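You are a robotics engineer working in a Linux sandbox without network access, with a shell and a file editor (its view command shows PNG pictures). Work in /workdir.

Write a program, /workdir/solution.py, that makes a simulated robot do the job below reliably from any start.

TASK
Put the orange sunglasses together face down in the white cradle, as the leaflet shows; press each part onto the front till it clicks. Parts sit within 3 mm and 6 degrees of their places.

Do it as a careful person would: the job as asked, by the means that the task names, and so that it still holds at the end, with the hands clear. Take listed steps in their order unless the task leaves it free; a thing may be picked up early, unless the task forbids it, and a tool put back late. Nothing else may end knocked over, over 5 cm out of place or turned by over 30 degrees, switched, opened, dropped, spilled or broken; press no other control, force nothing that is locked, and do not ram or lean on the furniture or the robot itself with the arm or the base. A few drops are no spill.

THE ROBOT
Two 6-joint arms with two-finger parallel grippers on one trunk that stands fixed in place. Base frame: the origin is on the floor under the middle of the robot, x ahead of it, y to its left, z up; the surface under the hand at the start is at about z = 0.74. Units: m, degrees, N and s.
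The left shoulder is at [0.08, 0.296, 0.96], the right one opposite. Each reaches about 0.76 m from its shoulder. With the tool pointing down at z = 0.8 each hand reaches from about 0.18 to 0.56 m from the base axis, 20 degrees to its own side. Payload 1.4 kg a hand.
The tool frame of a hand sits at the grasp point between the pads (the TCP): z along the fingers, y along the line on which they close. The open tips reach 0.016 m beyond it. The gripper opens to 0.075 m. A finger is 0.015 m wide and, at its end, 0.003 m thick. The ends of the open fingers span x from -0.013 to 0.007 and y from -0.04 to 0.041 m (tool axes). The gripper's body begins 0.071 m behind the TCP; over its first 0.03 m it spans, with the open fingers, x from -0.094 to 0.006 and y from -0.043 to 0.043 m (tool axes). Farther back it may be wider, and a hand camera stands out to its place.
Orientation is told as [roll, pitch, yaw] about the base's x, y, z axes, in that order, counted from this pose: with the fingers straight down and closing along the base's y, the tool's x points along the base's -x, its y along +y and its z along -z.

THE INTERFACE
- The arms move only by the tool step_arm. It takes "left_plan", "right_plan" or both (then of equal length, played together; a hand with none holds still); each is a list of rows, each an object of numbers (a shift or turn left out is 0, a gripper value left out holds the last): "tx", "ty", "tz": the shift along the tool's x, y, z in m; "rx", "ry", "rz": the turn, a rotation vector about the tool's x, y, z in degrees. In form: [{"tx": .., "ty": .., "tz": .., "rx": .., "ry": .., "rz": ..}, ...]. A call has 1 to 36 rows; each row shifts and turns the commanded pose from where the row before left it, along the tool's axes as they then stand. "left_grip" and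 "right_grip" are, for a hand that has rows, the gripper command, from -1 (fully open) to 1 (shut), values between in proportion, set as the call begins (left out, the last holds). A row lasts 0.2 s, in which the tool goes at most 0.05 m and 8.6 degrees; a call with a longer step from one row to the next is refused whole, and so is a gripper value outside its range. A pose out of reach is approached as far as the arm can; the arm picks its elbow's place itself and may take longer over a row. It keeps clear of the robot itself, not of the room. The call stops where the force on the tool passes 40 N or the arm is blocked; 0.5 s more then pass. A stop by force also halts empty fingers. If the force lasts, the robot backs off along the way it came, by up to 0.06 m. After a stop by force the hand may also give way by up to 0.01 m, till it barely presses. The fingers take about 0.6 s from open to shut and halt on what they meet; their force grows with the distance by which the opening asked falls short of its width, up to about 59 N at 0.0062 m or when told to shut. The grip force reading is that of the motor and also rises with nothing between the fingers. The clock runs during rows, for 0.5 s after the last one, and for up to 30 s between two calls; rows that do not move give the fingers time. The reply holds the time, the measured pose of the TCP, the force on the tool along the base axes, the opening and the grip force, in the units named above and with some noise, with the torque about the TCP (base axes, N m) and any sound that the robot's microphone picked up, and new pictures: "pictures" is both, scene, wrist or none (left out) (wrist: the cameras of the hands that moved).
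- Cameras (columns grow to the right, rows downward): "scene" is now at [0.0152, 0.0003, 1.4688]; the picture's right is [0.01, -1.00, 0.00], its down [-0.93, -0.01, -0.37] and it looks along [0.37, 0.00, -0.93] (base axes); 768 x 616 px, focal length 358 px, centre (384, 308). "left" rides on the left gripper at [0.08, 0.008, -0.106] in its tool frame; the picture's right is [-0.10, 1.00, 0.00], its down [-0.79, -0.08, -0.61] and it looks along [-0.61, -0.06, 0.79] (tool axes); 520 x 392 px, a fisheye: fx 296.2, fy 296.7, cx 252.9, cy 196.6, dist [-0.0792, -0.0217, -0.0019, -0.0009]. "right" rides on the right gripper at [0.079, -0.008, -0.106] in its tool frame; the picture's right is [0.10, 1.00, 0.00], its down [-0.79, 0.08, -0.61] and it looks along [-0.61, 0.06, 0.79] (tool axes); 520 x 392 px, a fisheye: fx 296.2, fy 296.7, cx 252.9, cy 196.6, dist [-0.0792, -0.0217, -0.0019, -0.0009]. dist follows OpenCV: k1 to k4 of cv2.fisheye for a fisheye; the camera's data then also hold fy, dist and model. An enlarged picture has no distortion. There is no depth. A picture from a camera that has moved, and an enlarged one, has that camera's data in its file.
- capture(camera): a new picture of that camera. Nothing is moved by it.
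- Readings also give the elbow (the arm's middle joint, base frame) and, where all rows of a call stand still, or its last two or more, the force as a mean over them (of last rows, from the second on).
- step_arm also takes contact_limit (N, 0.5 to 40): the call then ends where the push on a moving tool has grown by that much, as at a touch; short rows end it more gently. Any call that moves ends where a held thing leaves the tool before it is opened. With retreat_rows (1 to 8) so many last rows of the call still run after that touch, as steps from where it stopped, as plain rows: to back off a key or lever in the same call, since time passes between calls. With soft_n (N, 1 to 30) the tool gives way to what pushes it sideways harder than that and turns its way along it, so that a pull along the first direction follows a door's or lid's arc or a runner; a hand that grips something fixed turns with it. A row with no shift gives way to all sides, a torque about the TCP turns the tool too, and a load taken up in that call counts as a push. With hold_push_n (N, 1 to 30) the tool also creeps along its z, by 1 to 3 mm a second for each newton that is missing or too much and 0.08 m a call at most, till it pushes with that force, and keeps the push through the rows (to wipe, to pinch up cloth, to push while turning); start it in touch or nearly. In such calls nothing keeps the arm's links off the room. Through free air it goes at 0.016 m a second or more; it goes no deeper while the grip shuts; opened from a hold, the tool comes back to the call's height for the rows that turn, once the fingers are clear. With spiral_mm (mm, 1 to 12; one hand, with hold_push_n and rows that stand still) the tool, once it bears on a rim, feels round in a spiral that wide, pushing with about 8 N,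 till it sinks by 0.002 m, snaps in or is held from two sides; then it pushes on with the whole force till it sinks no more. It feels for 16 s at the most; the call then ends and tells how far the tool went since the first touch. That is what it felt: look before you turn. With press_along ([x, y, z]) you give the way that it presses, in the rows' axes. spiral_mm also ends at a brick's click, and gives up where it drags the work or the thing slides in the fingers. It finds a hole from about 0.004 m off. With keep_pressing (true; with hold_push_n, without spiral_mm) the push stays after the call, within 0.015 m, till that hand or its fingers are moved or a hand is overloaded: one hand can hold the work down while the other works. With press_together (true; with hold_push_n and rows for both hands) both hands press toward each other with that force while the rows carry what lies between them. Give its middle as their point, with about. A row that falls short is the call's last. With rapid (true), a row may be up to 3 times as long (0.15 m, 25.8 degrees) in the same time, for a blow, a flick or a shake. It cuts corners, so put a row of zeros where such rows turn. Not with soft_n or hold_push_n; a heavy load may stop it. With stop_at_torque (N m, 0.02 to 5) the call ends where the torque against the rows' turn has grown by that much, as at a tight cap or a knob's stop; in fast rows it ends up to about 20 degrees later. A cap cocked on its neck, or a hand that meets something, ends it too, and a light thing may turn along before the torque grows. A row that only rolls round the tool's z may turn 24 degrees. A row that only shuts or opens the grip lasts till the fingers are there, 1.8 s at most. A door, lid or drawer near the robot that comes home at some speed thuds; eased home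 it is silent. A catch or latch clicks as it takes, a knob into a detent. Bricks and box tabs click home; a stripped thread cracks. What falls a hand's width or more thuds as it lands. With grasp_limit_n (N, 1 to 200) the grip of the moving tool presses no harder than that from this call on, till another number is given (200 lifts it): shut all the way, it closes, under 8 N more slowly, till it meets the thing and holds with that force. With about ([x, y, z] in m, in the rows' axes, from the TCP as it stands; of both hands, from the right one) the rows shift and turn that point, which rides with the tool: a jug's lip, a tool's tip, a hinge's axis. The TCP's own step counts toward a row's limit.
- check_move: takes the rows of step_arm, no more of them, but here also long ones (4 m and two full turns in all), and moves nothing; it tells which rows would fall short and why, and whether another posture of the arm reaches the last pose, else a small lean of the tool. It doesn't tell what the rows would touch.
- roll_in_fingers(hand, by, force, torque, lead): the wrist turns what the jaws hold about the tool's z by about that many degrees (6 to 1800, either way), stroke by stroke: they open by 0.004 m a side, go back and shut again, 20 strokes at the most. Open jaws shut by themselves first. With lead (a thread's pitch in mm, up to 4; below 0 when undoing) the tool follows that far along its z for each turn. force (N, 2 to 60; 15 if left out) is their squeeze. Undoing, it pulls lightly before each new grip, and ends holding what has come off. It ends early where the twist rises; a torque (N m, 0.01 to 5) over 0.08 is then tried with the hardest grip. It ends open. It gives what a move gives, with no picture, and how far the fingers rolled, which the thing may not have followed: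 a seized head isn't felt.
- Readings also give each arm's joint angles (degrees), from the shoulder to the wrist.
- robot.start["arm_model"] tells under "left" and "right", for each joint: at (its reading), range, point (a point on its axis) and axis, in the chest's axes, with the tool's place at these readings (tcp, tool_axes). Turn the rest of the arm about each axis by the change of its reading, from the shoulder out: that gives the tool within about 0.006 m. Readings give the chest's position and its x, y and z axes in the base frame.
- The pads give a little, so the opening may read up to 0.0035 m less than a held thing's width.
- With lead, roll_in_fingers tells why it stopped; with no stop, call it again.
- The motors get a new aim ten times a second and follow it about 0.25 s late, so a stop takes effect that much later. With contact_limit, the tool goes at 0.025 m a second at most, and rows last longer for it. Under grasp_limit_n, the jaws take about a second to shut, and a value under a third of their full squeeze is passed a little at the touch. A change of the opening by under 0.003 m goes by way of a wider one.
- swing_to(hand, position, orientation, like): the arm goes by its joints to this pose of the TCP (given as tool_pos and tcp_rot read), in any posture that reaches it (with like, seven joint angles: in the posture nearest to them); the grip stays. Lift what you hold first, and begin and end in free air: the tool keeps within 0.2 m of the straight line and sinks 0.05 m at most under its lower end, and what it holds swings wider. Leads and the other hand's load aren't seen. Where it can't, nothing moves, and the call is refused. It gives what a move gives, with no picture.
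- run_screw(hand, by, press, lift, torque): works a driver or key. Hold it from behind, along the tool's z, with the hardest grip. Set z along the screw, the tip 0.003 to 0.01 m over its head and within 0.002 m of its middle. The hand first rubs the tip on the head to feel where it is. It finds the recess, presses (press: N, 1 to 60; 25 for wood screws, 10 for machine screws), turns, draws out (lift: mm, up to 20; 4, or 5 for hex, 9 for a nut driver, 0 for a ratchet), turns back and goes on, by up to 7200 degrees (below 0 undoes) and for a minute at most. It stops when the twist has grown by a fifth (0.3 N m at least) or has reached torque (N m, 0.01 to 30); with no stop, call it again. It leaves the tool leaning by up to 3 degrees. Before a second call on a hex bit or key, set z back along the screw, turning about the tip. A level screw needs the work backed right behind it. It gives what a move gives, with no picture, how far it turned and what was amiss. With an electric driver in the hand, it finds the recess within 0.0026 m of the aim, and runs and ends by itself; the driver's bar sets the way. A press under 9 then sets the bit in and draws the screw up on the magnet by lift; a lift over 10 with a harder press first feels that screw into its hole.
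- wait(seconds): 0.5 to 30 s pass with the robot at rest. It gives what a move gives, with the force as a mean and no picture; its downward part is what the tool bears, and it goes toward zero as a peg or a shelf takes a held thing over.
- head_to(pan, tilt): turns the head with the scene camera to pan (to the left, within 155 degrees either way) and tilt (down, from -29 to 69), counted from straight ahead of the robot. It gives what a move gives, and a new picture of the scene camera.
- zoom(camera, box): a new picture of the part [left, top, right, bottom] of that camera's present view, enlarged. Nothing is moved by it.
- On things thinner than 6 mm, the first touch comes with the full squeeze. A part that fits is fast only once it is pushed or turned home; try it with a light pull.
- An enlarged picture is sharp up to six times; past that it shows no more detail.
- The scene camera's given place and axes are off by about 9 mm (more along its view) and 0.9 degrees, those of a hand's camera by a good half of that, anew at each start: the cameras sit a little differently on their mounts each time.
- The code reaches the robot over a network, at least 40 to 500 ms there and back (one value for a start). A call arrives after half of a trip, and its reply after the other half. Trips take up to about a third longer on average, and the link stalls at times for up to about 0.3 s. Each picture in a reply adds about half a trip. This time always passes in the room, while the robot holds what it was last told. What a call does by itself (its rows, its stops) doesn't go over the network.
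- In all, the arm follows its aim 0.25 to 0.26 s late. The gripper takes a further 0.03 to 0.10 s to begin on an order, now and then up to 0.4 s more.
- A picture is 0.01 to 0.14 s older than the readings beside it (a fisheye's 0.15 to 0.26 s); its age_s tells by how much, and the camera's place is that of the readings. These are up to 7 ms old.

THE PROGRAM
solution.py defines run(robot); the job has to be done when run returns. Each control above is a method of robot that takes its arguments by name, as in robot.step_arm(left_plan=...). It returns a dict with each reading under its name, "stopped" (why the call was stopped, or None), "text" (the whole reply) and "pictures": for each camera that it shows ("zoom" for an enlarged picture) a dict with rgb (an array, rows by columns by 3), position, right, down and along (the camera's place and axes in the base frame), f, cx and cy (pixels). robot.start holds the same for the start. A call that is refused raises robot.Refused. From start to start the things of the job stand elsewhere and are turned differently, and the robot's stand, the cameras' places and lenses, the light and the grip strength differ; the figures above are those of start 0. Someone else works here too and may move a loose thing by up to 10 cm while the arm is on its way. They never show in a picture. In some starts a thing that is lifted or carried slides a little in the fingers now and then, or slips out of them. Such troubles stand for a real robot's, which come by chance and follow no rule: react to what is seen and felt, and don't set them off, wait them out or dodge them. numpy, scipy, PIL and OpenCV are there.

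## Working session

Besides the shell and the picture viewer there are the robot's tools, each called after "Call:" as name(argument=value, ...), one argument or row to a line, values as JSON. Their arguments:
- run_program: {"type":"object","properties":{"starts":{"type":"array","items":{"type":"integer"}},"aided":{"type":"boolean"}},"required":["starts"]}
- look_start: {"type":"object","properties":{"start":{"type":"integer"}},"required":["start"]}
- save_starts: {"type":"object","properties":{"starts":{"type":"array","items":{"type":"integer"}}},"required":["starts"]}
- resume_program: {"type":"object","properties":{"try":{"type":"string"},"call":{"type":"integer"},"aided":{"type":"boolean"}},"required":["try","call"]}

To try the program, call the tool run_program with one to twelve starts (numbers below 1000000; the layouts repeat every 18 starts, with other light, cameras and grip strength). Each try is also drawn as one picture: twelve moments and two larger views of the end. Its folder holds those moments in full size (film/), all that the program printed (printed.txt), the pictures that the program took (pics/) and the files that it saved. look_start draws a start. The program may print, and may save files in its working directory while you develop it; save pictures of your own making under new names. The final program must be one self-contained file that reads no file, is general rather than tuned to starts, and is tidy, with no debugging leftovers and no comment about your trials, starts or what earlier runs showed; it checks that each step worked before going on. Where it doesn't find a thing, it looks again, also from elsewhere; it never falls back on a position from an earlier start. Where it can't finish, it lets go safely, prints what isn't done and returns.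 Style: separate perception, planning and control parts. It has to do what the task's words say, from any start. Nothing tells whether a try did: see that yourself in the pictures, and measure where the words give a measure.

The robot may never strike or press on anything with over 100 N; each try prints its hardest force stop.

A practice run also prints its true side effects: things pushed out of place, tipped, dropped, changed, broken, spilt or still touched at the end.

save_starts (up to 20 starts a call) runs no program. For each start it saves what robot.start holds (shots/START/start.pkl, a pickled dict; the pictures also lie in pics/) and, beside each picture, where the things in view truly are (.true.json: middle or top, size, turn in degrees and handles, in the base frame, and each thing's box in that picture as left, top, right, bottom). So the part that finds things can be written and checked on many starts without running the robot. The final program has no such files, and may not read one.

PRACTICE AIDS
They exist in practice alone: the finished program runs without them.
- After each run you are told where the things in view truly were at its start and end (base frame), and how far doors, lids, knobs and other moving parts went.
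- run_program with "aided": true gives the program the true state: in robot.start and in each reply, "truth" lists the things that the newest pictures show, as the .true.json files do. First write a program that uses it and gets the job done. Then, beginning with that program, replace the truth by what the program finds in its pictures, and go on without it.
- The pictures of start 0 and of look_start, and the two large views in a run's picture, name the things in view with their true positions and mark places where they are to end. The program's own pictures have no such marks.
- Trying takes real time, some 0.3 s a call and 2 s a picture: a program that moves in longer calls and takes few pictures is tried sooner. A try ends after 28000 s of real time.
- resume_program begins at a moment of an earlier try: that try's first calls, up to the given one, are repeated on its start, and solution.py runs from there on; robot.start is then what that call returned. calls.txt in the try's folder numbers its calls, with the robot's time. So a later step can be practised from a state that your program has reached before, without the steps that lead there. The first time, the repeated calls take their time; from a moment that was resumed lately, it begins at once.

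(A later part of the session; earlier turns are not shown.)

```bash
cd /workdir; ls; wc -l src/*.py; cat build.sh; cat dev/hook.py; ls runs | tail -20
```

```text
__pycache__
build.sh
dev
pics
runs
shots
solution.py
src
start0
tile.py
    86 src/00_head.py
   122 src/10_shapes.py
   102 src/15_things.py
   243 src/20_track.py
   202 src/30_scene.py
   221 src/35_eye.py
    88 src/40_chain.py
   292 src/45_plan.py
   203 src/50_hand.py
   544 src/60_job.py
  2103 total
#!/bin/bash
# usage: build.sh [experiment.py] | build.sh final
cd /workdir
if [ "$1" = final ]; then cat src/*.py > solution.py
elif [ -n "$1" ]; then cat src/[0-8]*.py "$1" dev/hook.py > solution.py
else cat src/*.py dev/hook.py > solution.py; fi
python3 -m py_compile solution.py && wc -l solution.py

# ---------------------------------------------------------------- development only
import pickle as _pk, time as _tm, traceback as _tb
from PIL import Image as _Im
_FITS=[];_N=[0];_T0=[0]
def tw(M): return np.round(to_twist(M)*[1e3,1e3,1e3,57.3,57.3,57.3],1)
def pw(M): return f"({M[0,3]*1e3:.1f},{M[1,3]*1e3:.1f},{M[2,3]*1e3:.1f} yaw {yaw_of(M):.1f} tilt {tilt_of(M):.1f})"
class _Proxy:
    def __init__(s,r): s._r=r;s.start=r.start;s.Refused=r.Refused;s.truth=r.start.get('truth');s.log=open('trace.txt','w')
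    def __getattr__(s,n):
        f=getattr(s._r,n)
        def g(**k):
            r=f(**k);_N[0]+=1
            for c,p in (r.get('pictures') or {}).items(): p['tag']=f'p{_T0[0]}';_T0[0]+=1
            if r.get('truth'): s.truth=r['truth']
            if n not in('zoom','capture','head_to','check_move'):
                sd='left' if 'left_plan' in k else 'right'
                extra=[l for l in r['text'].split('\n') if not l.startswith(('left_','right_','time_s','chest','head','truth','left joints','right joints'))]
                print(_N[0],n,sd,{a:(len(b) if a.endswith('plan') else np.round(b,2).tolist()) for a,b in k.items()},'t',r['time_s'],r.get(sd+'_tool_pos'),r.get(sd+'_ft_force'),r.get(sd+'_opening'),r.get(sd+'_grip_force'),r['stopped'],extra,file=s.log,flush=True)
            return r
        return g
_vi=View.__init__
def _vinit(s,p,*a): _vi(s,p,*a);s.gain=a[0] if a else 1.0;s.tag=p.get('tag','000')
View.__init__=_vinit
_refine=refine;_acquire=acquire;_depth=[0]
def _record(sights,fit,prior,slack):
    ims=[]
    for v in {id(x[1]):x[1] for x in sights}.values():
        im=np.clip(v.rgb,0,255).astype(np.uint8).copy()
        for sh,vv,h in sights:
            if vv is v:
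                px,_=v.project_edges(*sh.contour_points(fit.place,sh.contour(v,fit.place,h)))
                for u in px: cv2.circle(im,tuple(np.round(u*8).astype(int)),6,(0,255,255),-1,cv2.LINE_AA,3)
        cv2.putText(im,f'{len(_FITS)} {v.tag} {fit.support:.2f} {fit.count} {np.round(getattr(fit,"swells",np.zeros(1))*1e3,2)}',(4,24),0,.8,(255,255,0),2);ims.append(im)
    w=sum(i.shape[1] for i in ims);out=np.zeros((max(i.shape[0] for i in ims),w,3),np.uint8);x=0
    for i in ims: out[:i.shape[0],x:x+i.shape[1]]=i;x+=i.shape[1]
    _Im.fromarray(out).save(f'fit_{len(_FITS):03d}.jpg',quality=88)
    _FITS.append(dict(tags=[x[1].tag for x in sights],tones=[x[0].tone for x in sights],gain=[x[1].gain for x in sights],place=fit.place,prior=prior,slack=slack,swells=getattr(fit,"swells",None),support=fit.support,count=fit.count,hidden=[None if x[2] is None else np.packbits(x[2]>0) for x in sights]))
def refine(sights,place,prior,slack,*a,**k):
    f=_refine(sights,place,prior,slack,*a,**k)
    if not _depth[0]:_record(sights,f,prior,slack)
    return f
def acquire(sights,place,span,yaws,slack,*a,**k):
    _depth[0]+=1
    try: f=_acquire(sights,place,span,yaws,slack,*a,**k)
    finally:_depth[0]-=1
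    _record(sights,f,place,slack);return f
_run=run
def run(robot):
    try: _run(_Proxy(robot))
    except Exception: print(_tb.format_exc());_b.print(_tb.format_exc()[-200:])
    finally: _pk.dump(_FITS,open('fits.pkl','wb'))
    if robot.start.get('truth'):
        for t in robot.head_to(pan=0,tilt=57)['truth']:
            if t['name'] in('frame front','sun lens','nose pad','brow bar','temple arm'): print('END',t['name'],t['centre'],t['yaw'],t['tilt'])
import builtins as _b
_LOG=[]
def print(*a,file=None,**k):
    if not _LOG:_LOG.append(open("log.txt","w"))
    _b.print(*a,file=file or _LOG[0],flush=True)
def note(*a):
    if a[0] is None: a[1].swells=a[2];return
    print(f'[{_N[0]} f{len(_FITS)-1} p{_T0[0]-1}]',*a)
030_start31
030_start32
030_start34
031_start35
031_start36
031_start37
031_start39
031_start43
031_start52
032_start37
033_start37
034_start37
035_start55
035_start56
035_start59
035_start60
035_start62
035_start63
035_start64
035_start70
```

```bash
cd /workdir; cat src/00_head.py src/10_shapes.py src/15_things.py
```

```text
"""Assembles the orange sunglasses in the white cradle, in the order of the leaflet."""

from contextlib import suppress
from itertools import product

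import cv2
import numpy as np
from scipy.spatial.transform import Rotation

MM = 0.001
UP = np.array([0.0, 0.0, 1.0])


# ======================================================================================
# Geometry: poses are 4 x 4 matrices, lengths metres, angles degrees
# ======================================================================================

def pose(rotation=None, position=(0, 0, 0)):
    matrix = np.eye(4)
    if rotation is not None:
        matrix[:3, :3] = rotation
    matrix[:3, 3] = position
    return matrix


def shift(x=0.0, y=0.0, z=0.0):
    return pose(None, (x, y, z))


def turn(axis, degrees):
    return pose(Rotation.from_euler(axis, degrees, degrees=True).as_matrix())


def inverse(matrix):
    return pose(matrix[:3, :3].T, -matrix[:3, :3].T @ matrix[:3, 3])


def apply(matrix, points):
    return np.asarray(points) @ matrix[:3, :3].T + matrix[:3, 3]


def rotation_vector(matrix):
    return Rotation.from_matrix(matrix[:3, :3]).as_rotvec()


def angle_of(matrix):
    return np.degrees(np.linalg.norm(rotation_vector(matrix)))


def yaw_of(matrix):
    return np.degrees(np.arctan2(matrix[1, 0], matrix[0, 0]))


def tilt_of(matrix):
    return np.degrees(np.arccos(np.clip(matrix[2, 2], -1, 1)))


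def raised(place, height):
    return shift(z=height) @ place


def levelled(place):
    """A pose's shadow on the plane z = 0."""
    return shift(*place[:2, 3]) @ turn("z", yaw_of(place))


def is_tilted(place):
    return tilt_of(place) > 3.5


def to_twist(matrix):
    """The six numbers of a small motion: shift (m) and rotation vector (radians)."""
    return np.r_[matrix[:3, 3], rotation_vector(matrix)]


def from_twist(twist):
    return pose(Rotation.from_rotvec(twist[3:]).as_matrix(), twist[:3])


def unit(vectors):
    return vectors / np.maximum(np.linalg.norm(vectors, axis=-1, keepdims=True), 1e-12)


def wrap(degrees, period=360.0):
    return (degrees + period / 2) % period - period / 2


# ======================================================================================
# Perception: shapes of the things (outlines in millimetres, counter-clockwise)
# ======================================================================================

def oval(half_x, half_y, power, x=0.0, y=0.0, count=40):
    """A superellipse."""
    angle = np.arange(count) * 2 * np.pi / count
    cos, sin = np.cos(angle), np.sin(angle)
    return np.c_[x + half_x * np.sign(cos) * np.abs(cos) ** (2 / power),
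                 y + half_y * np.sign(sin) * np.abs(sin) ** (2 / power)]


def grown(outline, by):
    """A smooth outline moved outward by a distance."""
    along = unit(np.roll(outline, -1, 0) - np.roll(outline, 1, 0))
    return outline + by * along[:, ::-1] * [1, -1]


def arc(x, y, radius, start, end, count=5):
    angle = np.radians(np.linspace(start, end, count))
    return np.c_[x + radius * np.cos(angle), y + radius * np.sin(angle)]


def box(half_x, half_y, radius=0.0, x=0.0, y=0.0):
    corners = [arc(x + sx * (half_x - radius), y + sy * (half_y - radius), radius,
                   90 * i, 90 * i + 90, 5 if radius else 1)
               for i, (sx, sy) in enumerate([(1, 1), (-1, 1), (-1, -1), (1, -1)])]
    return np.vstack(corners)


def mirrored(half):
    """A whole outline from its right half, given from the bottom to the top."""
    return np.vstack([half, half[::-1] * [-1, 1]])


class Prism:
    """An outline, with or without holes, drawn out from one height to another."""

    def __init__(self, outline, low, high, holes=(), top=None, place=np.eye(4)):
        def ring(flat, height):
            return apply(place, np.c_[flat, np.full(len(flat), height)] * MM)

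        self.axis = place[:3, 2]
        self.rings = [(ring(outline, low), ring(outline if top is None else top, high))]
        self.rings += [(ring(hole[::-1], low), ring(hole[::-1], high)) for hole in holes]

    def edges(self):
        """Yields the edges' starts and ends, the normals of their two faces, and if they bound a hole."""
        for number, (low, high) in enumerate(self.rings):
            next_low, next_high = np.roll(low, -1, 0), np.roll(high, -1, 0)
            wall = unit(np.cross(next_low - low, high - low))
            lid, inner = np.tile(self.axis, (len(low), 1)), np.full(len(low), number > 0)
            yield high, next_high, wall, lid, inner
            yield low, next_low, wall, -lid, inner
            yield low, high, wall, np.roll(wall, 1, 0), inner


class Shape:
    """A solid made of prisms, with points strewn along its edges.

    Its contour is the silhouette or, with lids_only, the rim of its top faces. Of a thing that
    is sunk into another, the outer edges count only above a height.
    """

    def __init__(self, prisms, tone, bevel=0.0, spacing=1.0, lids_only=False, above=-1.0):
        self.prisms, self.tone, self.lids_only = prisms, tone, lids_only
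        self.bevel = bevel * MM
        groups = [edge for prism in prisms
                  for i, edge in enumerate(prism.edges()) if i % 3 == 0 or not lids_only]
        start, end, first, second, inner = (np.concatenate(column) for column in zip(*groups))
        length = np.linalg.norm(end - start, axis=1)
        counts = np.maximum(1, np.round(length / (spacing * MM))).astype(int)
        index = np.repeat(np.arange(len(start)), counts)
        part = np.concatenate([(np.arange(n) + 0.5) / n for n in counts])[:, None]
        self.first, self.second = first[index], second[index]
        self.tangents = unit(end - start)[index]
        inward = (self.first + self.second) / (1.001 + np.sum(self.first * self.second, 1))[:, None]
        self.points = start[index] * (1 - part) + end[index] * part - self.bevel * inward
        self.exposed = inner[index] | (self.points[:, 2] > above * MM)
        self.middle = (self.points.min(0) + self.points.max(0)) / 2

    def draw(self, view, place, mask=None):
        """Fills the shape's silhouette into a mask; place is its pose in the camera's frame."""
        mask = np.zeros(view.size[::-1], np.uint8) if mask is None else mask
        for prism in self.prisms:
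            rings = [[np.round(np.clip(view.project(apply(place, ring)), -9e3, 9e3) * 8).astype(np.int32)
                      for ring in pair] for pair in prism.rings]
            for level in (1,) if self.lids_only else (0, 1):
                cv2.fillPoly(mask, [pair[level] for pair in rings], 1, shift=3)
            if not self.lids_only:
                for low, high in rings:
                    for wall in np.stack([low, np.roll(low, -1, 0), np.roll(high, -1, 0), high], 1):
                        cv2.fillConvexPoly(mask, wall, 1, shift=3)
        return mask

    def contour_points(self, place, chosen):
        """The chosen edge points in the camera's frame, with the contour's outward normals."""
        points = apply(place, self.points[chosen])
        outward = (self.first if self.lids_only else self.first + self.second)[chosen] @ place[:3, :3].T
        normals = unit(np.cross(self.tangents[chosen] @ place[:3, :3].T, points))
        normals *= np.sign(np.sum(normals * outward, 1))[:, None]
        return points + self.bevel * normals, normals

    def contour(self, view, place, hidden=None):
        """Indices of the edge points that lie on the contour and in sight."""
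        if self.lids_only:
            chosen = np.arange(len(self.points))
        else:
            sight = self.points - inverse(place)[:3, 3]
            grazed = np.sum(self.first * sight, 1) * np.sum(self.second * sight, 1) < 0
            chosen = np.flatnonzero(grazed & self.exposed)
        points, normals = self.contour_points(place, chosen)
        pixels, across = view.project_edges(points, normals)
        inside = view.contains(pixels, 4) & (points[:, 2] > 0.02)
        chosen, pixels, across = chosen[inside], pixels[inside], across[inside]
        reach = 2.2 + 0.5 * self.bevel * view.focal / points[inside, 2:]
        clear = view.lookup(self.draw(view, place), pixels + across * reach) == 0
        if hidden is not None:
            clear &= view.lookup(hidden, pixels) == 0
        return chosen[clear]



TABLE_Z = 0.74
SIDES = (1, -1)
LENS_X, WALL_Z, LEDGE_Z, FACE_Z, SOCKET_Z, PEG, TANG = 34.5, 2.0, 3.1, 5.1, 14.2, 5.8, 9.0
LEAFLET_WIDTH, LEAFLET_DEPTH, LEAFLET_HEIGHT = 0.42, 0.193, 0.265


def front_outline(margin=0.0):
    """The outline of the front; its origin lies between the lenses, its y points to the brow."""
    rim = oval(30.75 + margin, 25.36 + margin, 2.6, LENS_X)
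    end = [[64.9 + margin, 7.1 - margin], [73.5 + margin, 7.1 - margin],
           [73.5 + margin, 23 + margin], [66 + margin, 23 + margin]]
    return mirrored(np.vstack([[[3.5 - margin, 2.1 - margin]], rim[20:], rim[:1], end,
                               arc(59, 24.15, 7 + margin, 0, 90)]))


def socket_prisms(place):
    return [Prism(box(6.05, 7.95, 0, side * 67.45, 15.05), 0, SOCKET_Z, place=place) for side in SIDES]


def front_shape(empty_rims=SIDES, above=-1.0, place=np.eye(4)):
    """The front, with holes in the rims that have no lens."""
    solids = [(front_outline(), 0, FACE_Z, [oval(26.4, 20.9, 2.8, side * LENS_X) for side in empty_rims])]
    for side in empty_rims:
        solids.append((oval(27, 21.5, 2.8, side * LENS_X), 0, LEDGE_Z, [oval(24, 18.5, 2.9, side * LENS_X)]))
    for side in SIDES:
        solids.append((oval(1.8, 1.8, 2, side * 22, 26, 12), FACE_Z, FACE_Z + PEG))
    return Shape([Prism(*solid, place=place) for solid in solids] + socket_prisms(place), "orange", 0.7, above=above)


def lens_outline(x=0.0):
    return oval(25.85, 20.35, 2.8, x)


def glazing_shape(sides, place):
    """What stands out of the front of the lenses in it."""
    return Shape([Prism(lens_outline(side * LENS_X), FACE_Z - 0.4, LEDGE_Z + 4, place=place) for side in sides],
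                 "green", 0.7)


def cradle_shape():
    """The two walls of the cradle, in the frame of the front that lies in it."""
    slot, near, far = 18.1, -39.8, 46.0
    pocket = front_outline(1.09)
    pocket = pocket[:len(pocket) // 2]
    pocket = pocket[pocket[:, 0] > slot + 1]
    wall = np.vstack([[[slot, near]], arc(80, near + 7.9, 7.9, -90, 0), arc(80, far - 7.9, 7.9, 0, 90),
                      [[slot, far], [slot, pocket[-1, 1]]], pocket[::-1], [[slot, -23.0]]])
    return Shape([Prism(wall, 0, WALL_Z), Prism(wall[::-1] * [-1, 1], 0, WALL_Z)], "white", lids_only=True)


def cradle_top():
    return Shape([Prism(box(87.9, 42.9, 7.9, 0, 3.1), 0, WALL_Z)], "white", spacing=2, lids_only=True)


def pad_shape():
    top = mirrored(np.vstack([[[3.2, -7.45]], arc(8.73, -18.38, 2.06, -163, 17, 7), [[6.45, -4]],
                              arc(4.55, 5.6, 1.9, 0, 90)]))
    return Shape([Prism(top, 7, 13), Prism(box(6.45, 7.5, 1.9), 0, 7)], "cream", 0.5, 0.6)


def temple_shape(tang):
    """A temple on end; its origin lies on the shoulder above the tang, its hook points to -y."""
    outline = np.array([[5.7, 0], [3.26, 92.4], [-17.1, 129.6], [-24.1, 125.7], [-3.26, 90.7], [-5.7, 0]])
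    on_edge = pose([[0, 0, 1], [1, 0, 0], [0, 1, 0]])
    return Shape([Prism(outline, -2.5, 2.5, place=on_edge)] + [Prism(box(2, 3.5), -TANG, 1)] * tang, "orange", 0.6)


def finger_shape(opening, whole=False):
    """The fingertips in the tool's frame or, if whole, all of the gripper that its camera sees."""
    levels = [(-30, 1.37, 15.29), (-11.18, 0.21, 7.71), (16, 0, 2.85)]  # height, inner and outer face
    prisms = []
    if whole:
        levels.insert(0, (-58, 1.4, 30))
        prisms.append(Prism(box(53, 70, 0, -41), -100, -54))
    for side in SIDES:
        def section(z, inner, outer):
            far, inner, outer = -4.07 - 0.94 * (16 - z), opening / 2 / MM + inner, opening / 2 / MM + outer
            return np.array([[far, inner], [7, inner], [7, outer], [far, outer]])[::side] * [1, side]

        prisms += [Prism(section(*low), low[0], high[0], top=section(*high))
                   for low, high in zip(levels, levels[1:])]
    return Shape(prisms, "black", 0.1, 0.7)


class Kind:
    """A sort of thing: its shape, the heights above the table at which it rests, its symmetry,
    and how far it is apt to lean when it has been dropped or jolted."""

    def __init__(self, name, shape, rests, period=360, tilt=0, whole=None):
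        self.name, self.shape, self.period, self.tilt = name, shape, period, tilt
        self.whole = whole or shape  # with what is not of its colour
        self.rests = [TABLE_Z + rest * MM for rest in rests]


CRADLE = Kind("cradle", cradle_shape(), [22])
FRONT = Kind("front", front_shape(), [24, 0], tilt=14)
LENS = Kind("lens", Shape([Prism(lens_outline(), 0, 4)], "green", 0.7), [24, 0], 180, 16)
PAD = Kind("nose pad", pad_shape(), [0])
BAR = Kind("brow bar", Shape([Prism(box(42.5, 4.5, 4.4), 0, 12)], "black", 0.7), [0], 180, 14)
TEMPLE = Kind("temple", temple_shape(tang=False), [20], tilt=5, whole=temple_shape(tang=True))
```

```bash
cd /workdir; cat src/20_track.py src/30_scene.py
```

```text
# ======================================================================================
# Perception: pictures, and fitting a shape to them
# ======================================================================================

GREY = 130.0  # pictures are balanced so that the table has this level in each colour


def creaminess(red, green, blue):
    warmth = cv2.GaussianBlur((red - blue) / (red + blue + 10), (0, 0), 1.3)
    return 8 * np.minimum(warmth, 0.1) - 2.5 * np.maximum(warmth - 0.2, 0)


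TONES = {  # each is high on a thing of that colour and low around it
    "orange": lambda r, g, b: np.maximum((r - b) / (r + b + 20), 0),
    "green": lambda r, g, b: 1.5 * np.maximum((g - r) / (g + r + 20), -0.05),
    "black": lambda r, g, b: -0.5 * np.log(r + g + b + 25),
    "white": lambda r, g, b: 0.8 * np.log(g + 2 * b + 40),
    "cream": creaminess,
}
EDGE_WEIGHT = 0.3  # neighbouring edge points err together, so each counts for less than one
SWELL = 0.00015


class View:
    """A picture with its camera's data."""

    def __init__(self, picture, balance=1.0):
        self.rgb = np.float32(picture["rgb"] * np.asarray(balance))
        self.size = self.rgb.shape[1::-1]
        axes = np.array([picture["right"], picture["down"], picture["along"]]).T
        self.camera = pose(Rotation.from_matrix(axes).as_matrix(), picture["position"])
        self.focal = picture["f"]
        self.scale = np.array([picture["f"], picture.get("fy", picture["f"])])
        self.fisheye = picture.get("dist") if picture.get("model") == "fisheye" else None
        self.centre = np.array([picture["cx"], picture["cy"]]) - (0.5 if self.fisheye is None else 0.78)
        self._tones = {}

    def tone(self, name):
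        if name not in self._tones:
            smooth = cv2.GaussianBlur(self.rgb, (0, 0), 0.7)
            self._tones[name] = TONES[name](*cv2.split(smooth)).astype(np.float32)
        return self._tones[name]

    def project(self, points):
        """Pixels of points that are given in the camera's frame."""
        if self.fisheye is None:
            return self.centre + self.scale * points[..., :2] / np.maximum(points[..., 2:], 0.005)
        radius = np.linalg.norm(points[..., :2], axis=-1, keepdims=True)
        angle = np.minimum(np.arctan2(radius, points[..., 2:]), 1.3)
        bent = angle * np.polyval(np.r_[self.fisheye[::-1], 1], angle ** 2)
        return self.centre + self.scale * points[..., :2] * bent / np.maximum(radius, 1e-9)

    def project_edges(self, points, normals):
        """Pixels of contour points, and the directions across the contour there."""
        pixels = self.project(points)
        along = unit(self.project(points + 1e-4 * np.cross(normals, unit(points))) - pixels)
        across = along[:, ::-1] * [1, -1]
        outward = self.project(points + 1e-4 * normals) - pixels
        return pixels, across * np.sign(np.sum(across * outward, 1))[:, None]

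    def ray(self, pixel):
        """The direction, in the camera's frame, in which a pixel looks."""
        flat = (np.asarray(pixel, float) - self.centre) / self.scale
        if self.fisheye is None:
            return unit(np.r_[flat, 1.0])
        angles = np.linspace(0, 1.3, 131)
        bent = angles * np.polyval(np.r_[self.fisheye[::-1], 1], angles ** 2)
        angle = np.interp(np.linalg.norm(flat), bent, angles)
        return np.r_[unit(flat) * np.sin(angle), np.cos(angle)]

    def on_plane(self, pixels, height):
        """Where the rays through pixels meet a level plane, in the base frame."""
        rays = np.array([self.ray(pixel) for pixel in np.reshape(pixels, (-1, 2))]) @ self.camera[:3, :3].T
        return self.camera[:3, 3] + rays * (height - self.camera[2, 3]) / np.minimum(rays[:, 2:], -0.05)

    def box_around(self, points, margin, least):
        """A square part of the picture that holds points of the camera's frame."""
        pixels = np.clip(self.project(points), 0, self.size)
        low, high = pixels.min(0), pixels.max(0)
        half = max((high - low).max() / 2 + margin * self.focal / np.linalg.norm(points.mean(0)), least / 2)
        half = min(half, min(self.size) / 2)
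        middle = np.clip((low + high) / 2, half, np.array(self.size) - half)
        return [float(value) for value in np.r_[middle - half, middle + half]]

    def balance(self):
        """The gains that would turn the table in this picture grey."""
        grid = np.stack(np.meshgrid(np.linspace(0.3, 0.55, 25), np.linspace(-0.3, 0.3, 60), TABLE_Z), -1)
        pixels = self.project(apply(inverse(self.camera), grid.reshape(-1, 3)))
        colours = self.lookup(cv2.blur(self.rgb, (3, 3)), pixels[self.contains(pixels, 20)])
        light = colours.sum(1)
        plain = colours[np.abs(light / np.median(light) - 1) < 0.15]
        return GREY * 3 / np.median(light) / np.median(plain / plain.mean(1, keepdims=True), 0)

    def contains(self, pixels, margin=0):
        return np.all((pixels >= margin) & (pixels <= np.array(self.size) - 1 - margin), axis=-1)

    def lookup(self, image, pixels):
        column, row = np.clip(np.round(pixels), 0, np.array(self.size) - 1).astype(int).T
        return image[row, column]


def widened(mask, pixels):
    return cv2.dilate(mask, cv2.getStructuringElement(cv2.MORPH_ELLIPSE, (2 * int(pixels) + 1,) * 2))


def profiles(image, pixels, across, reach):
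    """The image along short lines that cross a contour from within."""
    steps = np.arange(-reach, reach + 1, dtype=np.float32)[None, :, None]
    total = 0
    for side in (-1.2, 0.0, 1.2):
        grid = ((pixels + side * across[:, ::-1] * [1, -1])[:, None] + steps * across[:, None]).astype(np.float32)
        total = total + cv2.remap(image, grid, None, cv2.INTER_LINEAR, borderMode=cv2.BORDER_REPLICATE)
    return total / 3


def find_edges(view, tone, pixels, across, reach):
    """How far outward of each contour point the picture's edge lies, and how strong it is."""
    line = profiles(view.tone(tone), pixels, across, reach + 2)
    drop = line[:, :-2] - line[:, 2:]
    steps = np.arange(-reach, reach + 1)
    peaks = np.where((drop[:, 1:-1] >= drop[:, :-2]) & (drop[:, 1:-1] >= drop[:, 2:]), drop[:, 1:-1], 0)
    best = np.argmax(peaks * np.exp(-0.5 * (steps / reach) ** 2), 1)
    strength = np.maximum(peaks[np.arange(len(best)), best], 0)
    offset = steps[best].astype(float)
    colours = profiles(view.rgb, pixels + across * offset[:, None], across, 3)
    contrast = colours[:, :2].mean(1) - colours[:, -2:].mean(1)
    slope = np.maximum(np.einsum("nsc,nc->ns", colours[:, :-1] - colours[:, 1:], contrast), 0) ** 2
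    offset += slope @ np.arange(-2.5, 3) / np.maximum(slope.sum(1), 1e-6)
    return offset, strength


class Fit:
    """A shape's pose in a camera's frame, with how well the pictures bear it out."""

    def __init__(self, place, support=0.0, count=0, information=np.zeros((6, 6))):
        self.place, self.support, self.count, self.information = place, support, count, information


def match_contour(shape, view, place, hidden, reach, swell):
    """Edge offsets (pixels), their weights, and their derivatives by the shape's motion and swelling."""
    chosen = shape.contour(view, place, hidden)
    if len(chosen) == 0:
        return np.zeros(0), np.zeros(0), np.zeros((0, 7))
    points, normals = shape.contour_points(place, chosen)
    points = points + swell * normals
    pixels, across = view.project_edges(points, normals)
    offset, strength = find_edges(view, shape.tone, pixels, across, reach)
    gain = np.sum((view.project(points + 1e-4 * normals) - pixels) * across, 1) / 1e-4
    local = normals @ place[:3, :3]
    slopes = np.c_[local, np.cross(shape.points[chosen], local), np.ones(len(chosen))] * gain[:, None]
    return offset, np.clip(strength / 0.12, 0, 1) * (strength > 0.025), slopes


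def refine(sights, place, prior, slack, reaches=(8, 5, 3, 3, 2)):
    """Moves a thing till its contour lies on the edges in pictures that were taken from one spot.

    Each sight is a shape, a view and a mask of what is hidden in it. The pose is drawn toward
    prior within slack: three lengths and three angles (radians) in the thing's frame. Blur and
    glare make things look a little fatter or leaner, so each sight may also swell.
    """
    pull = np.diag(np.r_[slack, [SWELL] * len(sights)] ** -2.0)
    swells = np.zeros(len(sights))
    for reach in reaches:
        matches = [match_contour(shape, view, place, hidden, reach, swell)
                   for (shape, view, hidden), swell in zip(sights, swells)]
        offset, trust, slopes = (np.concatenate(column) for column in zip(*matches))
        owners = np.repeat(np.eye(len(sights)), [len(match[0]) for match in matches], 0)
        slopes = np.c_[slopes[:, :6], slopes[:, 6:] * owners]
        drift, step = np.r_[to_twist(inverse(place) @ prior), -swells], np.zeros(len(pull))
        for width in (reach, reach / 2, reach / 3, reach / 4):
            weight = EDGE_WEIGHT * trust / (1 + ((offset - slopes @ step) / width) ** 2) ** 2 / max(1, reach / 3)
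            information = slopes.T @ (slopes * weight[:, None])
            step = np.linalg.solve(information + pull, slopes.T @ (weight * offset) + pull @ drift)
        place = place @ from_twist(step[:6])
        swells = np.clip(swells + step[6:], -3 * SWELL, 3 * SWELL)
    agreeing = (np.abs(offset - slopes @ step) < 1.3) & (trust > 0)
    fit = Fit(place, agreeing.sum() / max(len(offset), 1), int(agreeing.sum()), information[:6, :6])
    note(None, fit, swells)
    return fit


def turned_about_middle(shape, yaw):
    return shift(*shape.middle) @ turn("z", yaw) @ shift(*-shape.middle)


def search(shape, view, place, span, yaws=(0,), hidden=None, keep=1):
    """The best poses when the shape slides over the picture by up to span pixels and turns."""
    shrink = max(1.0, span / 30)
    tone = view.tone(shape.tone)
    tone = cv2.resize(cv2.GaussianBlur(tone, (0, 0), 0.6 * shrink), None, fx=1 / shrink, fy=1 / shrink,
                      interpolation=cv2.INTER_AREA)
    slope = np.dstack(np.gradient(tone)[::-1])
    slope /= np.linalg.norm(slope, axis=2, keepdims=True) + 0.04
    cells = int(np.ceil(span / shrink))
    slope = np.pad(slope, ((cells + 1, cells + 1), (cells + 1, cells + 1), (0, 0)))
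    found = []
    for yaw in yaws:
        turned = place @ turned_about_middle(shape, yaw)
        chosen = shape.contour(view, turned, hidden)
        chosen = chosen[::max(1, len(chosen) // 120)]
        if len(chosen) < 8:
            continue
        pixels, across = view.project_edges(*shape.contour_points(turned, chosen))
        corners = np.round((pixels + 0.5) / shrink + 0.5).astype(int)
        score = -sum(slope[row:row + 2 * cells + 1, column:column + 2 * cells + 1] @ normal
                     for (column, row), normal in zip(corners, across.astype(np.float32))) / len(chosen)
        moved = (np.array(np.unravel_index(np.argmax(score), score.shape))[::-1] - cells) * shrink
        middle = apply(turned, shape.middle)
        swing = np.cross(unit(middle), view.ray(view.project(middle) + moved))
        found.append((score.max(), from_twist(np.r_[0, 0, 0, swing]) @ turned))
    return [candidate for _, candidate in sorted(found, key=lambda item: -item[0])[:keep]]


def acquire(sights, place, span, yaws, slack, keep=3, level=False):
    """The best fit within span (metres) of a pose, at any of these turns about its z.

    A level thing is sought in the pose's own plane, another at the pose's distance.
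    """
    shape, view, hidden = sights[0]
    middle = apply(place, shape.middle)
    fits = []
    for candidate in search(shape, view, place, span * view.focal / np.linalg.norm(middle), yaws, hidden, keep):
        moved = apply(candidate, shape.middle)
        if level:
            moved *= (middle @ place[:3, 2]) / (moved @ place[:3, 2])
        turned = place @ turn("z", yaw_of(inverse(place) @ candidate) * (len(yaws) > 1))
        prior = shift(*moved) @ pose(turned[:3, :3]) @ shift(*-shape.middle)
        fits.append(refine(sights, prior, prior, slack, (16, 12, 8, 5, 3, 3, 2)))
    return max(fits, key=lambda fit: fit.support * fit.count, default=Fit(place))


def acquire_part(kind, sights, place, span, yaws, slack, level=False):
    """As acquire; but if a part fits poorly as it is thought to lie, it is tried tilted every way."""
    best = acquire(sights, place, span, yaws, slack, level=level)
    if kind.tilt and 0.15 < best.support < 0.8:
        middle, needed = shift(*kind.shape.middle), max(0.62, best.support + 0.12)
        slack = np.r_[slack[:2], slack[2] * kind.tilt / 5, [np.radians(kind.tilt)] * 2, slack[5]]
        for axis, side in product("xy", SIDES):
            tilted = place @ middle @ turn(axis, side * kind.tilt) @ inverse(middle)
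            fit = acquire(sights, tilted, span, yaws, slack, keep=2)
            best, needed = (fit, fit.support) if fit.support > needed else (best, needed)
    return best

# ======================================================================================
# Perception: finding the things with the scene camera
# ======================================================================================

WORK_AREA = np.array([[0.08, -0.62], [0.85, 0.58]])
HEAD_POSES = [(0, 57), (22, 55), (-22, 55), (0, 45), (0, 67)]  # pan and tilt
CELL = 0.004


def without_big_blobs(mask):
    """What is left of a mask once its broad patches are cut out; it parts small things from big neighbours."""
    filled = np.zeros(mask.shape, np.uint8)
    outlines = cv2.findContours(np.uint8(mask), cv2.RETR_EXTERNAL, cv2.CHAIN_APPROX_SIMPLE)[0]
    cv2.drawContours(filled, outlines, -1, 1, -1)
    broad = widened(1 - widened(1 - filled, 7), 8)
    return mask & (broad == 0)


def colour_masks(view):
    """Masks of each tone, from strict to lenient."""
    red, green, blue = cv2.split(cv2.GaussianBlur(view.rgb, (0, 0), 0.6) / np.float32(GREY))
    light = (red + green + blue) / 3
    around = cv2.medianBlur(np.clip(light * 100, 1, 255).astype(np.uint8), 61) / 100
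    warmth = (red - blue) / (red + blue + 0.1)
    greenness = (green - red) / (green + red + 0.1)
    smooth = cv2.GaussianBlur(light, (0, 0), 1.2)
    flat = np.hypot(*np.gradient(smooth)) < 0.02 * around
    plain = np.maximum(np.abs(cv2.blur(warmth, (5, 5))), np.abs(cv2.blur(greenness, (5, 5)))) < 0.06
    white = [(light > level * around) & (warmth < 0.15) for level in (1.2, 1.12, 1.06)]
    return {"bare": flat & plain & (np.abs(smooth - around) < 0.12 * around) & (around > 0.55),
            "orange": [warmth > level for level in (0.5, 0.35, 0.2, 0.1)],
            "green": [greenness > level for level in (0.25, 0.12)],
            "black": [(light < level * around) & (greenness < 0.12) & (warmth < 0.2) for level in (0.45, 0.65)],
            "white": white,
            "cream": [without_big_blobs(mask) for mask in white],
            "paper": [(light > 0.9) & (warmth < 0.15) & (cv2.GaussianBlur(warmth, (0, 0), 1.5) > level)
                      for level in (0.025, 0.015, 0.035)]}


def hulls(mask, least_area):
    outlines = cv2.findContours(mask.astype(np.uint8), cv2.RETR_EXTERNAL, cv2.CHAIN_APPROX_SIMPLE)[0]
    found = [cv2.convexHull(outline) for outline in outlines]
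    return sorted((hull for hull in found if cv2.contourArea(hull) >= least_area), key=cv2.contourArea)[::-1]


def extent(points):
    """The middle, the length and width, and the heading of the least rectangle round points."""
    middle, size, heading = cv2.minAreaRect(np.float32(points[:, :2] / MM))
    return np.array(middle) * MM, np.sort(size)[::-1] * MM, heading + 90 * (size[1] > size[0])


def in_work_area(point):
    return bool(np.all((point[:2] > WORK_AREA[0]) & (point[:2] < WORK_AREA[1])))


def find_leaflet(view, masks):
    """The pose of the leaflet's foot, with y pointing behind it, and its outline in the picture."""
    for mask in masks["paper"]:
        for hull in hulls(cv2.morphologyEx(mask.astype(np.uint8), cv2.MORPH_OPEN, np.ones((5, 5))), 4000):
            corners = view.on_plane(cv2.approxPolyDP(hull, 0.03 * cv2.arcLength(hull, True), True), TABLE_Z)
            near = corners[np.argsort(corners[:, 0])[:2]]
            left, right = near[np.argsort(-near[:, 1])]
            if abs(np.linalg.norm(right - left) - LEAFLET_WIDTH) < 0.04 and in_work_area((left + right) / 2):
                heading = np.degrees(np.arctan2(*(right - left)[1::-1]))
                return shift(*(left + right) / 2) @ turn("z", heading), hull
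    return None, None


def size_seen(view, kind, place, height):
    """The length and width of a thing's outline when that is cast on a level plane."""
    pixels = view.project(apply(inverse(view.camera) @ place, kind.shape.points[::4]))
    return extent(view.on_plane(cv2.convexHull(np.float32(pixels)), height))[1]


def bare_share(masks, hull, margin=22):
    """How much bare table there is round an outline."""
    left, top, width, height = cv2.boundingRect(hull)
    return masks["bare"][max(0, top - margin):top + height + margin, max(0, left - margin):left + width + margin].mean()


def candidates(view, masks, kind, height):
    """Level poses at which a blob has about this kind's colour and size, the likeliest first."""
    middle_z = height + kind.shape.middle[2]
    rated = []
    for mask in masks[kind.shape.tone]:
        for hull in hulls(mask, 8):
            middle, size, heading = extent(view.on_plane(hull, middle_z))
            place = shift(*middle, middle_z) @ turn("z", heading) @ shift(*-kind.shape.middle)
            if in_work_area(middle):
                misfit = min(np.abs(np.log((size + 0.012) / (size_seen(view, kind, option, middle_z) + 0.01))) @ [1.5, 1]
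                             for option in (place, place @ turned_about_middle(kind.shape, 90)))
                if misfit < 0.9:
                    rated.append((misfit + 2 * max(0.0, 0.4 - bare_share(masks, hull)), place))
    return [place for _, place in sorted(rated, key=lambda item: item[0])]


def middle_of(kind, place):
    return apply(place, kind.shape.middle)


class Scene:
    """What the head's camera sees of the table."""

    def __init__(self, robot):
        self.robot = robot
        self.view = self.balance = self.masks = self.leaflet = self.leaflet_outline = None

    def look(self, pan, tilt):
        picture = self.robot.head_to(pan=pan, tilt=tilt)["pictures"]["scene"]
        self.balance = View(picture).balance()
        self.view = View(picture, self.balance)
        self.masks = colour_masks(self.view)
        leaflet, self.leaflet_outline = find_leaflet(self.view, self.masks)
        self.leaflet = self.leaflet if leaflet is None else leaflet

    def printed(self, point):
        """Whether what seems to be at a point is a picture on the leaflet."""
        if self.leaflet_outline is None:
            return False
        pixel = self.view.project(apply(inverse(self.view.camera), point))
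        _, behind, above = apply(inverse(self.leaflet), point)
        return (cv2.pointPolygonTest(self.leaflet_outline, tuple(map(float, pixel)), False) > 0
                and behind > above * LEAFLET_DEPTH / 2 / LEAFLET_HEIGHT - 0.01)

    def shows(self, kind, place):
        """Whether the picture has a kind's colour where such a thing is thought to be."""
        pixels = self.view.project(apply(inverse(self.view.camera) @ place, kind.shape.points))
        return self.view.lookup(widened(np.uint8(self.masks[kind.shape.tone][-1]), 3), pixels).mean() > 0.8

    def chart(self, height):
        """A grid of points at a height, and for each whether bare table is seen in its direction."""
        grid = np.stack(np.meshgrid(np.arange(0.1, 0.75, CELL), np.arange(-0.5, 0.5, CELL), height), -1)[:, :, 0]
        pixels = self.view.project(apply(inverse(self.view.camera), grid.reshape(-1, 3)))
        bare = self.view.lookup(self.masks["bare"], pixels) & self.view.contains(pixels, 4)
        return grid, np.uint8(bare).reshape(grid.shape[:2])

    def free_spots(self, radius, count=10):
        """Points on the table, well spread, with nothing but bare table within a radius."""
        grid, bare = self.chart(TABLE_Z)
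        room = CELL * cv2.distanceTransform(np.pad(bare, 1), cv2.DIST_L2, 5)[1:-1, 1:-1]
        spots = []
        for point in sorted(grid[room > radius], key=lambda point: np.hypot(point[0] - 0.36, 0.5 * point[1])):
            if len(spots) < count and all(np.linalg.norm(point - spot) > 0.06 for spot in spots):
                spots.append(point)
        return spots

    def clutter(self, kind, place):
        """Points on the tops of the low things that stand round a part."""
        grid, bare = self.chart(CRADLE.rests[0])
        points = grid[widened(bare, 2) == 0]
        points = points[np.linalg.norm(points - place[:3, 3], axis=1) < 0.16]
        to_camera = inverse(self.view.camera)
        itself = widened(kind.shape.draw(self.view, to_camera @ place), 9)
        return points[self.view.lookup(itself, self.view.project(apply(to_camera, points))) == 0]

    def enlarge(self, points, margin):
        box = self.view.box_around(apply(inverse(self.view.camera), points), margin, 104)
        return View(self.robot.zoom(camera="scene", box=box)["pictures"]["zoom"], self.balance)

    def at_height(self, kind, place, height):
        """Where a thing that was seen at a pose would be if it rested at another height."""
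        sight = middle_of(kind, place) - self.view.camera[:3, 3]
        return shift(*sight * (height - place[2, 3]) / sight[2]) @ place

    def in_line(self, point, others):
        """Whether any of the others is seen in nearly the same direction as a point."""
        camera = self.view.camera[:3, 3]
        return any(np.linalg.norm(np.cross(unit(point - camera), other - camera)) < 0.02 for other in others)

    def confirm(self, kind, guess):
        """The pose of a thing near a guess, by an enlarged picture, or None."""
        view = self.enlarge(apply(guess, kind.shape.points), 0.03)
        fit = acquire_part(kind, [(kind.shape, view, None)], inverse(view.camera) @ guess, 0.025,
                           np.arange(0, kind.period, 7.5), (0.03, 0.03, 0.02, 0.015, 0.015, 0.3))
        if fit.support < 0.6:
            return None
        seen = view.camera @ fit.place
        if is_tilted(seen):
            height = np.mean(kind.rests) + 0.006 * (kind is BAR)
        else:
            height = min(kind.rests, key=lambda rest: abs(rest - seen[2, 3]) + 0.008 * (rest != kind.rests[0]))
            seen = levelled(seen)
        middle = view.on_plane(view.project(middle_of(kind, fit.place)), height + kind.shape.middle[2])[0]
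        return pose(seen[:3, :3], middle) @ shift(*-kind.shape.middle)

    def find(self, kind, count=1, ignore=lambda point: False, spare_tries=4):
        """The poses of up to so many things of a kind."""
        found, tried = [], []
        for guess in candidates(self.view, self.masks, kind, kind.rests[0]):
            middle = middle_of(kind, guess)
            if len(found) == count or len(tried) >= count + spare_tries:
                break
            if self.printed(middle) or ignore(middle) or self.in_line(middle, tried):
                continue
            tried.append(middle)
            place = self.confirm(kind, guess)
            if place is not None:
                middle = middle_of(kind, place)
                if not ignore(middle) and not self.in_line(middle, [middle_of(kind, other) for other in found]):
                    found.append(place)
        return found
```

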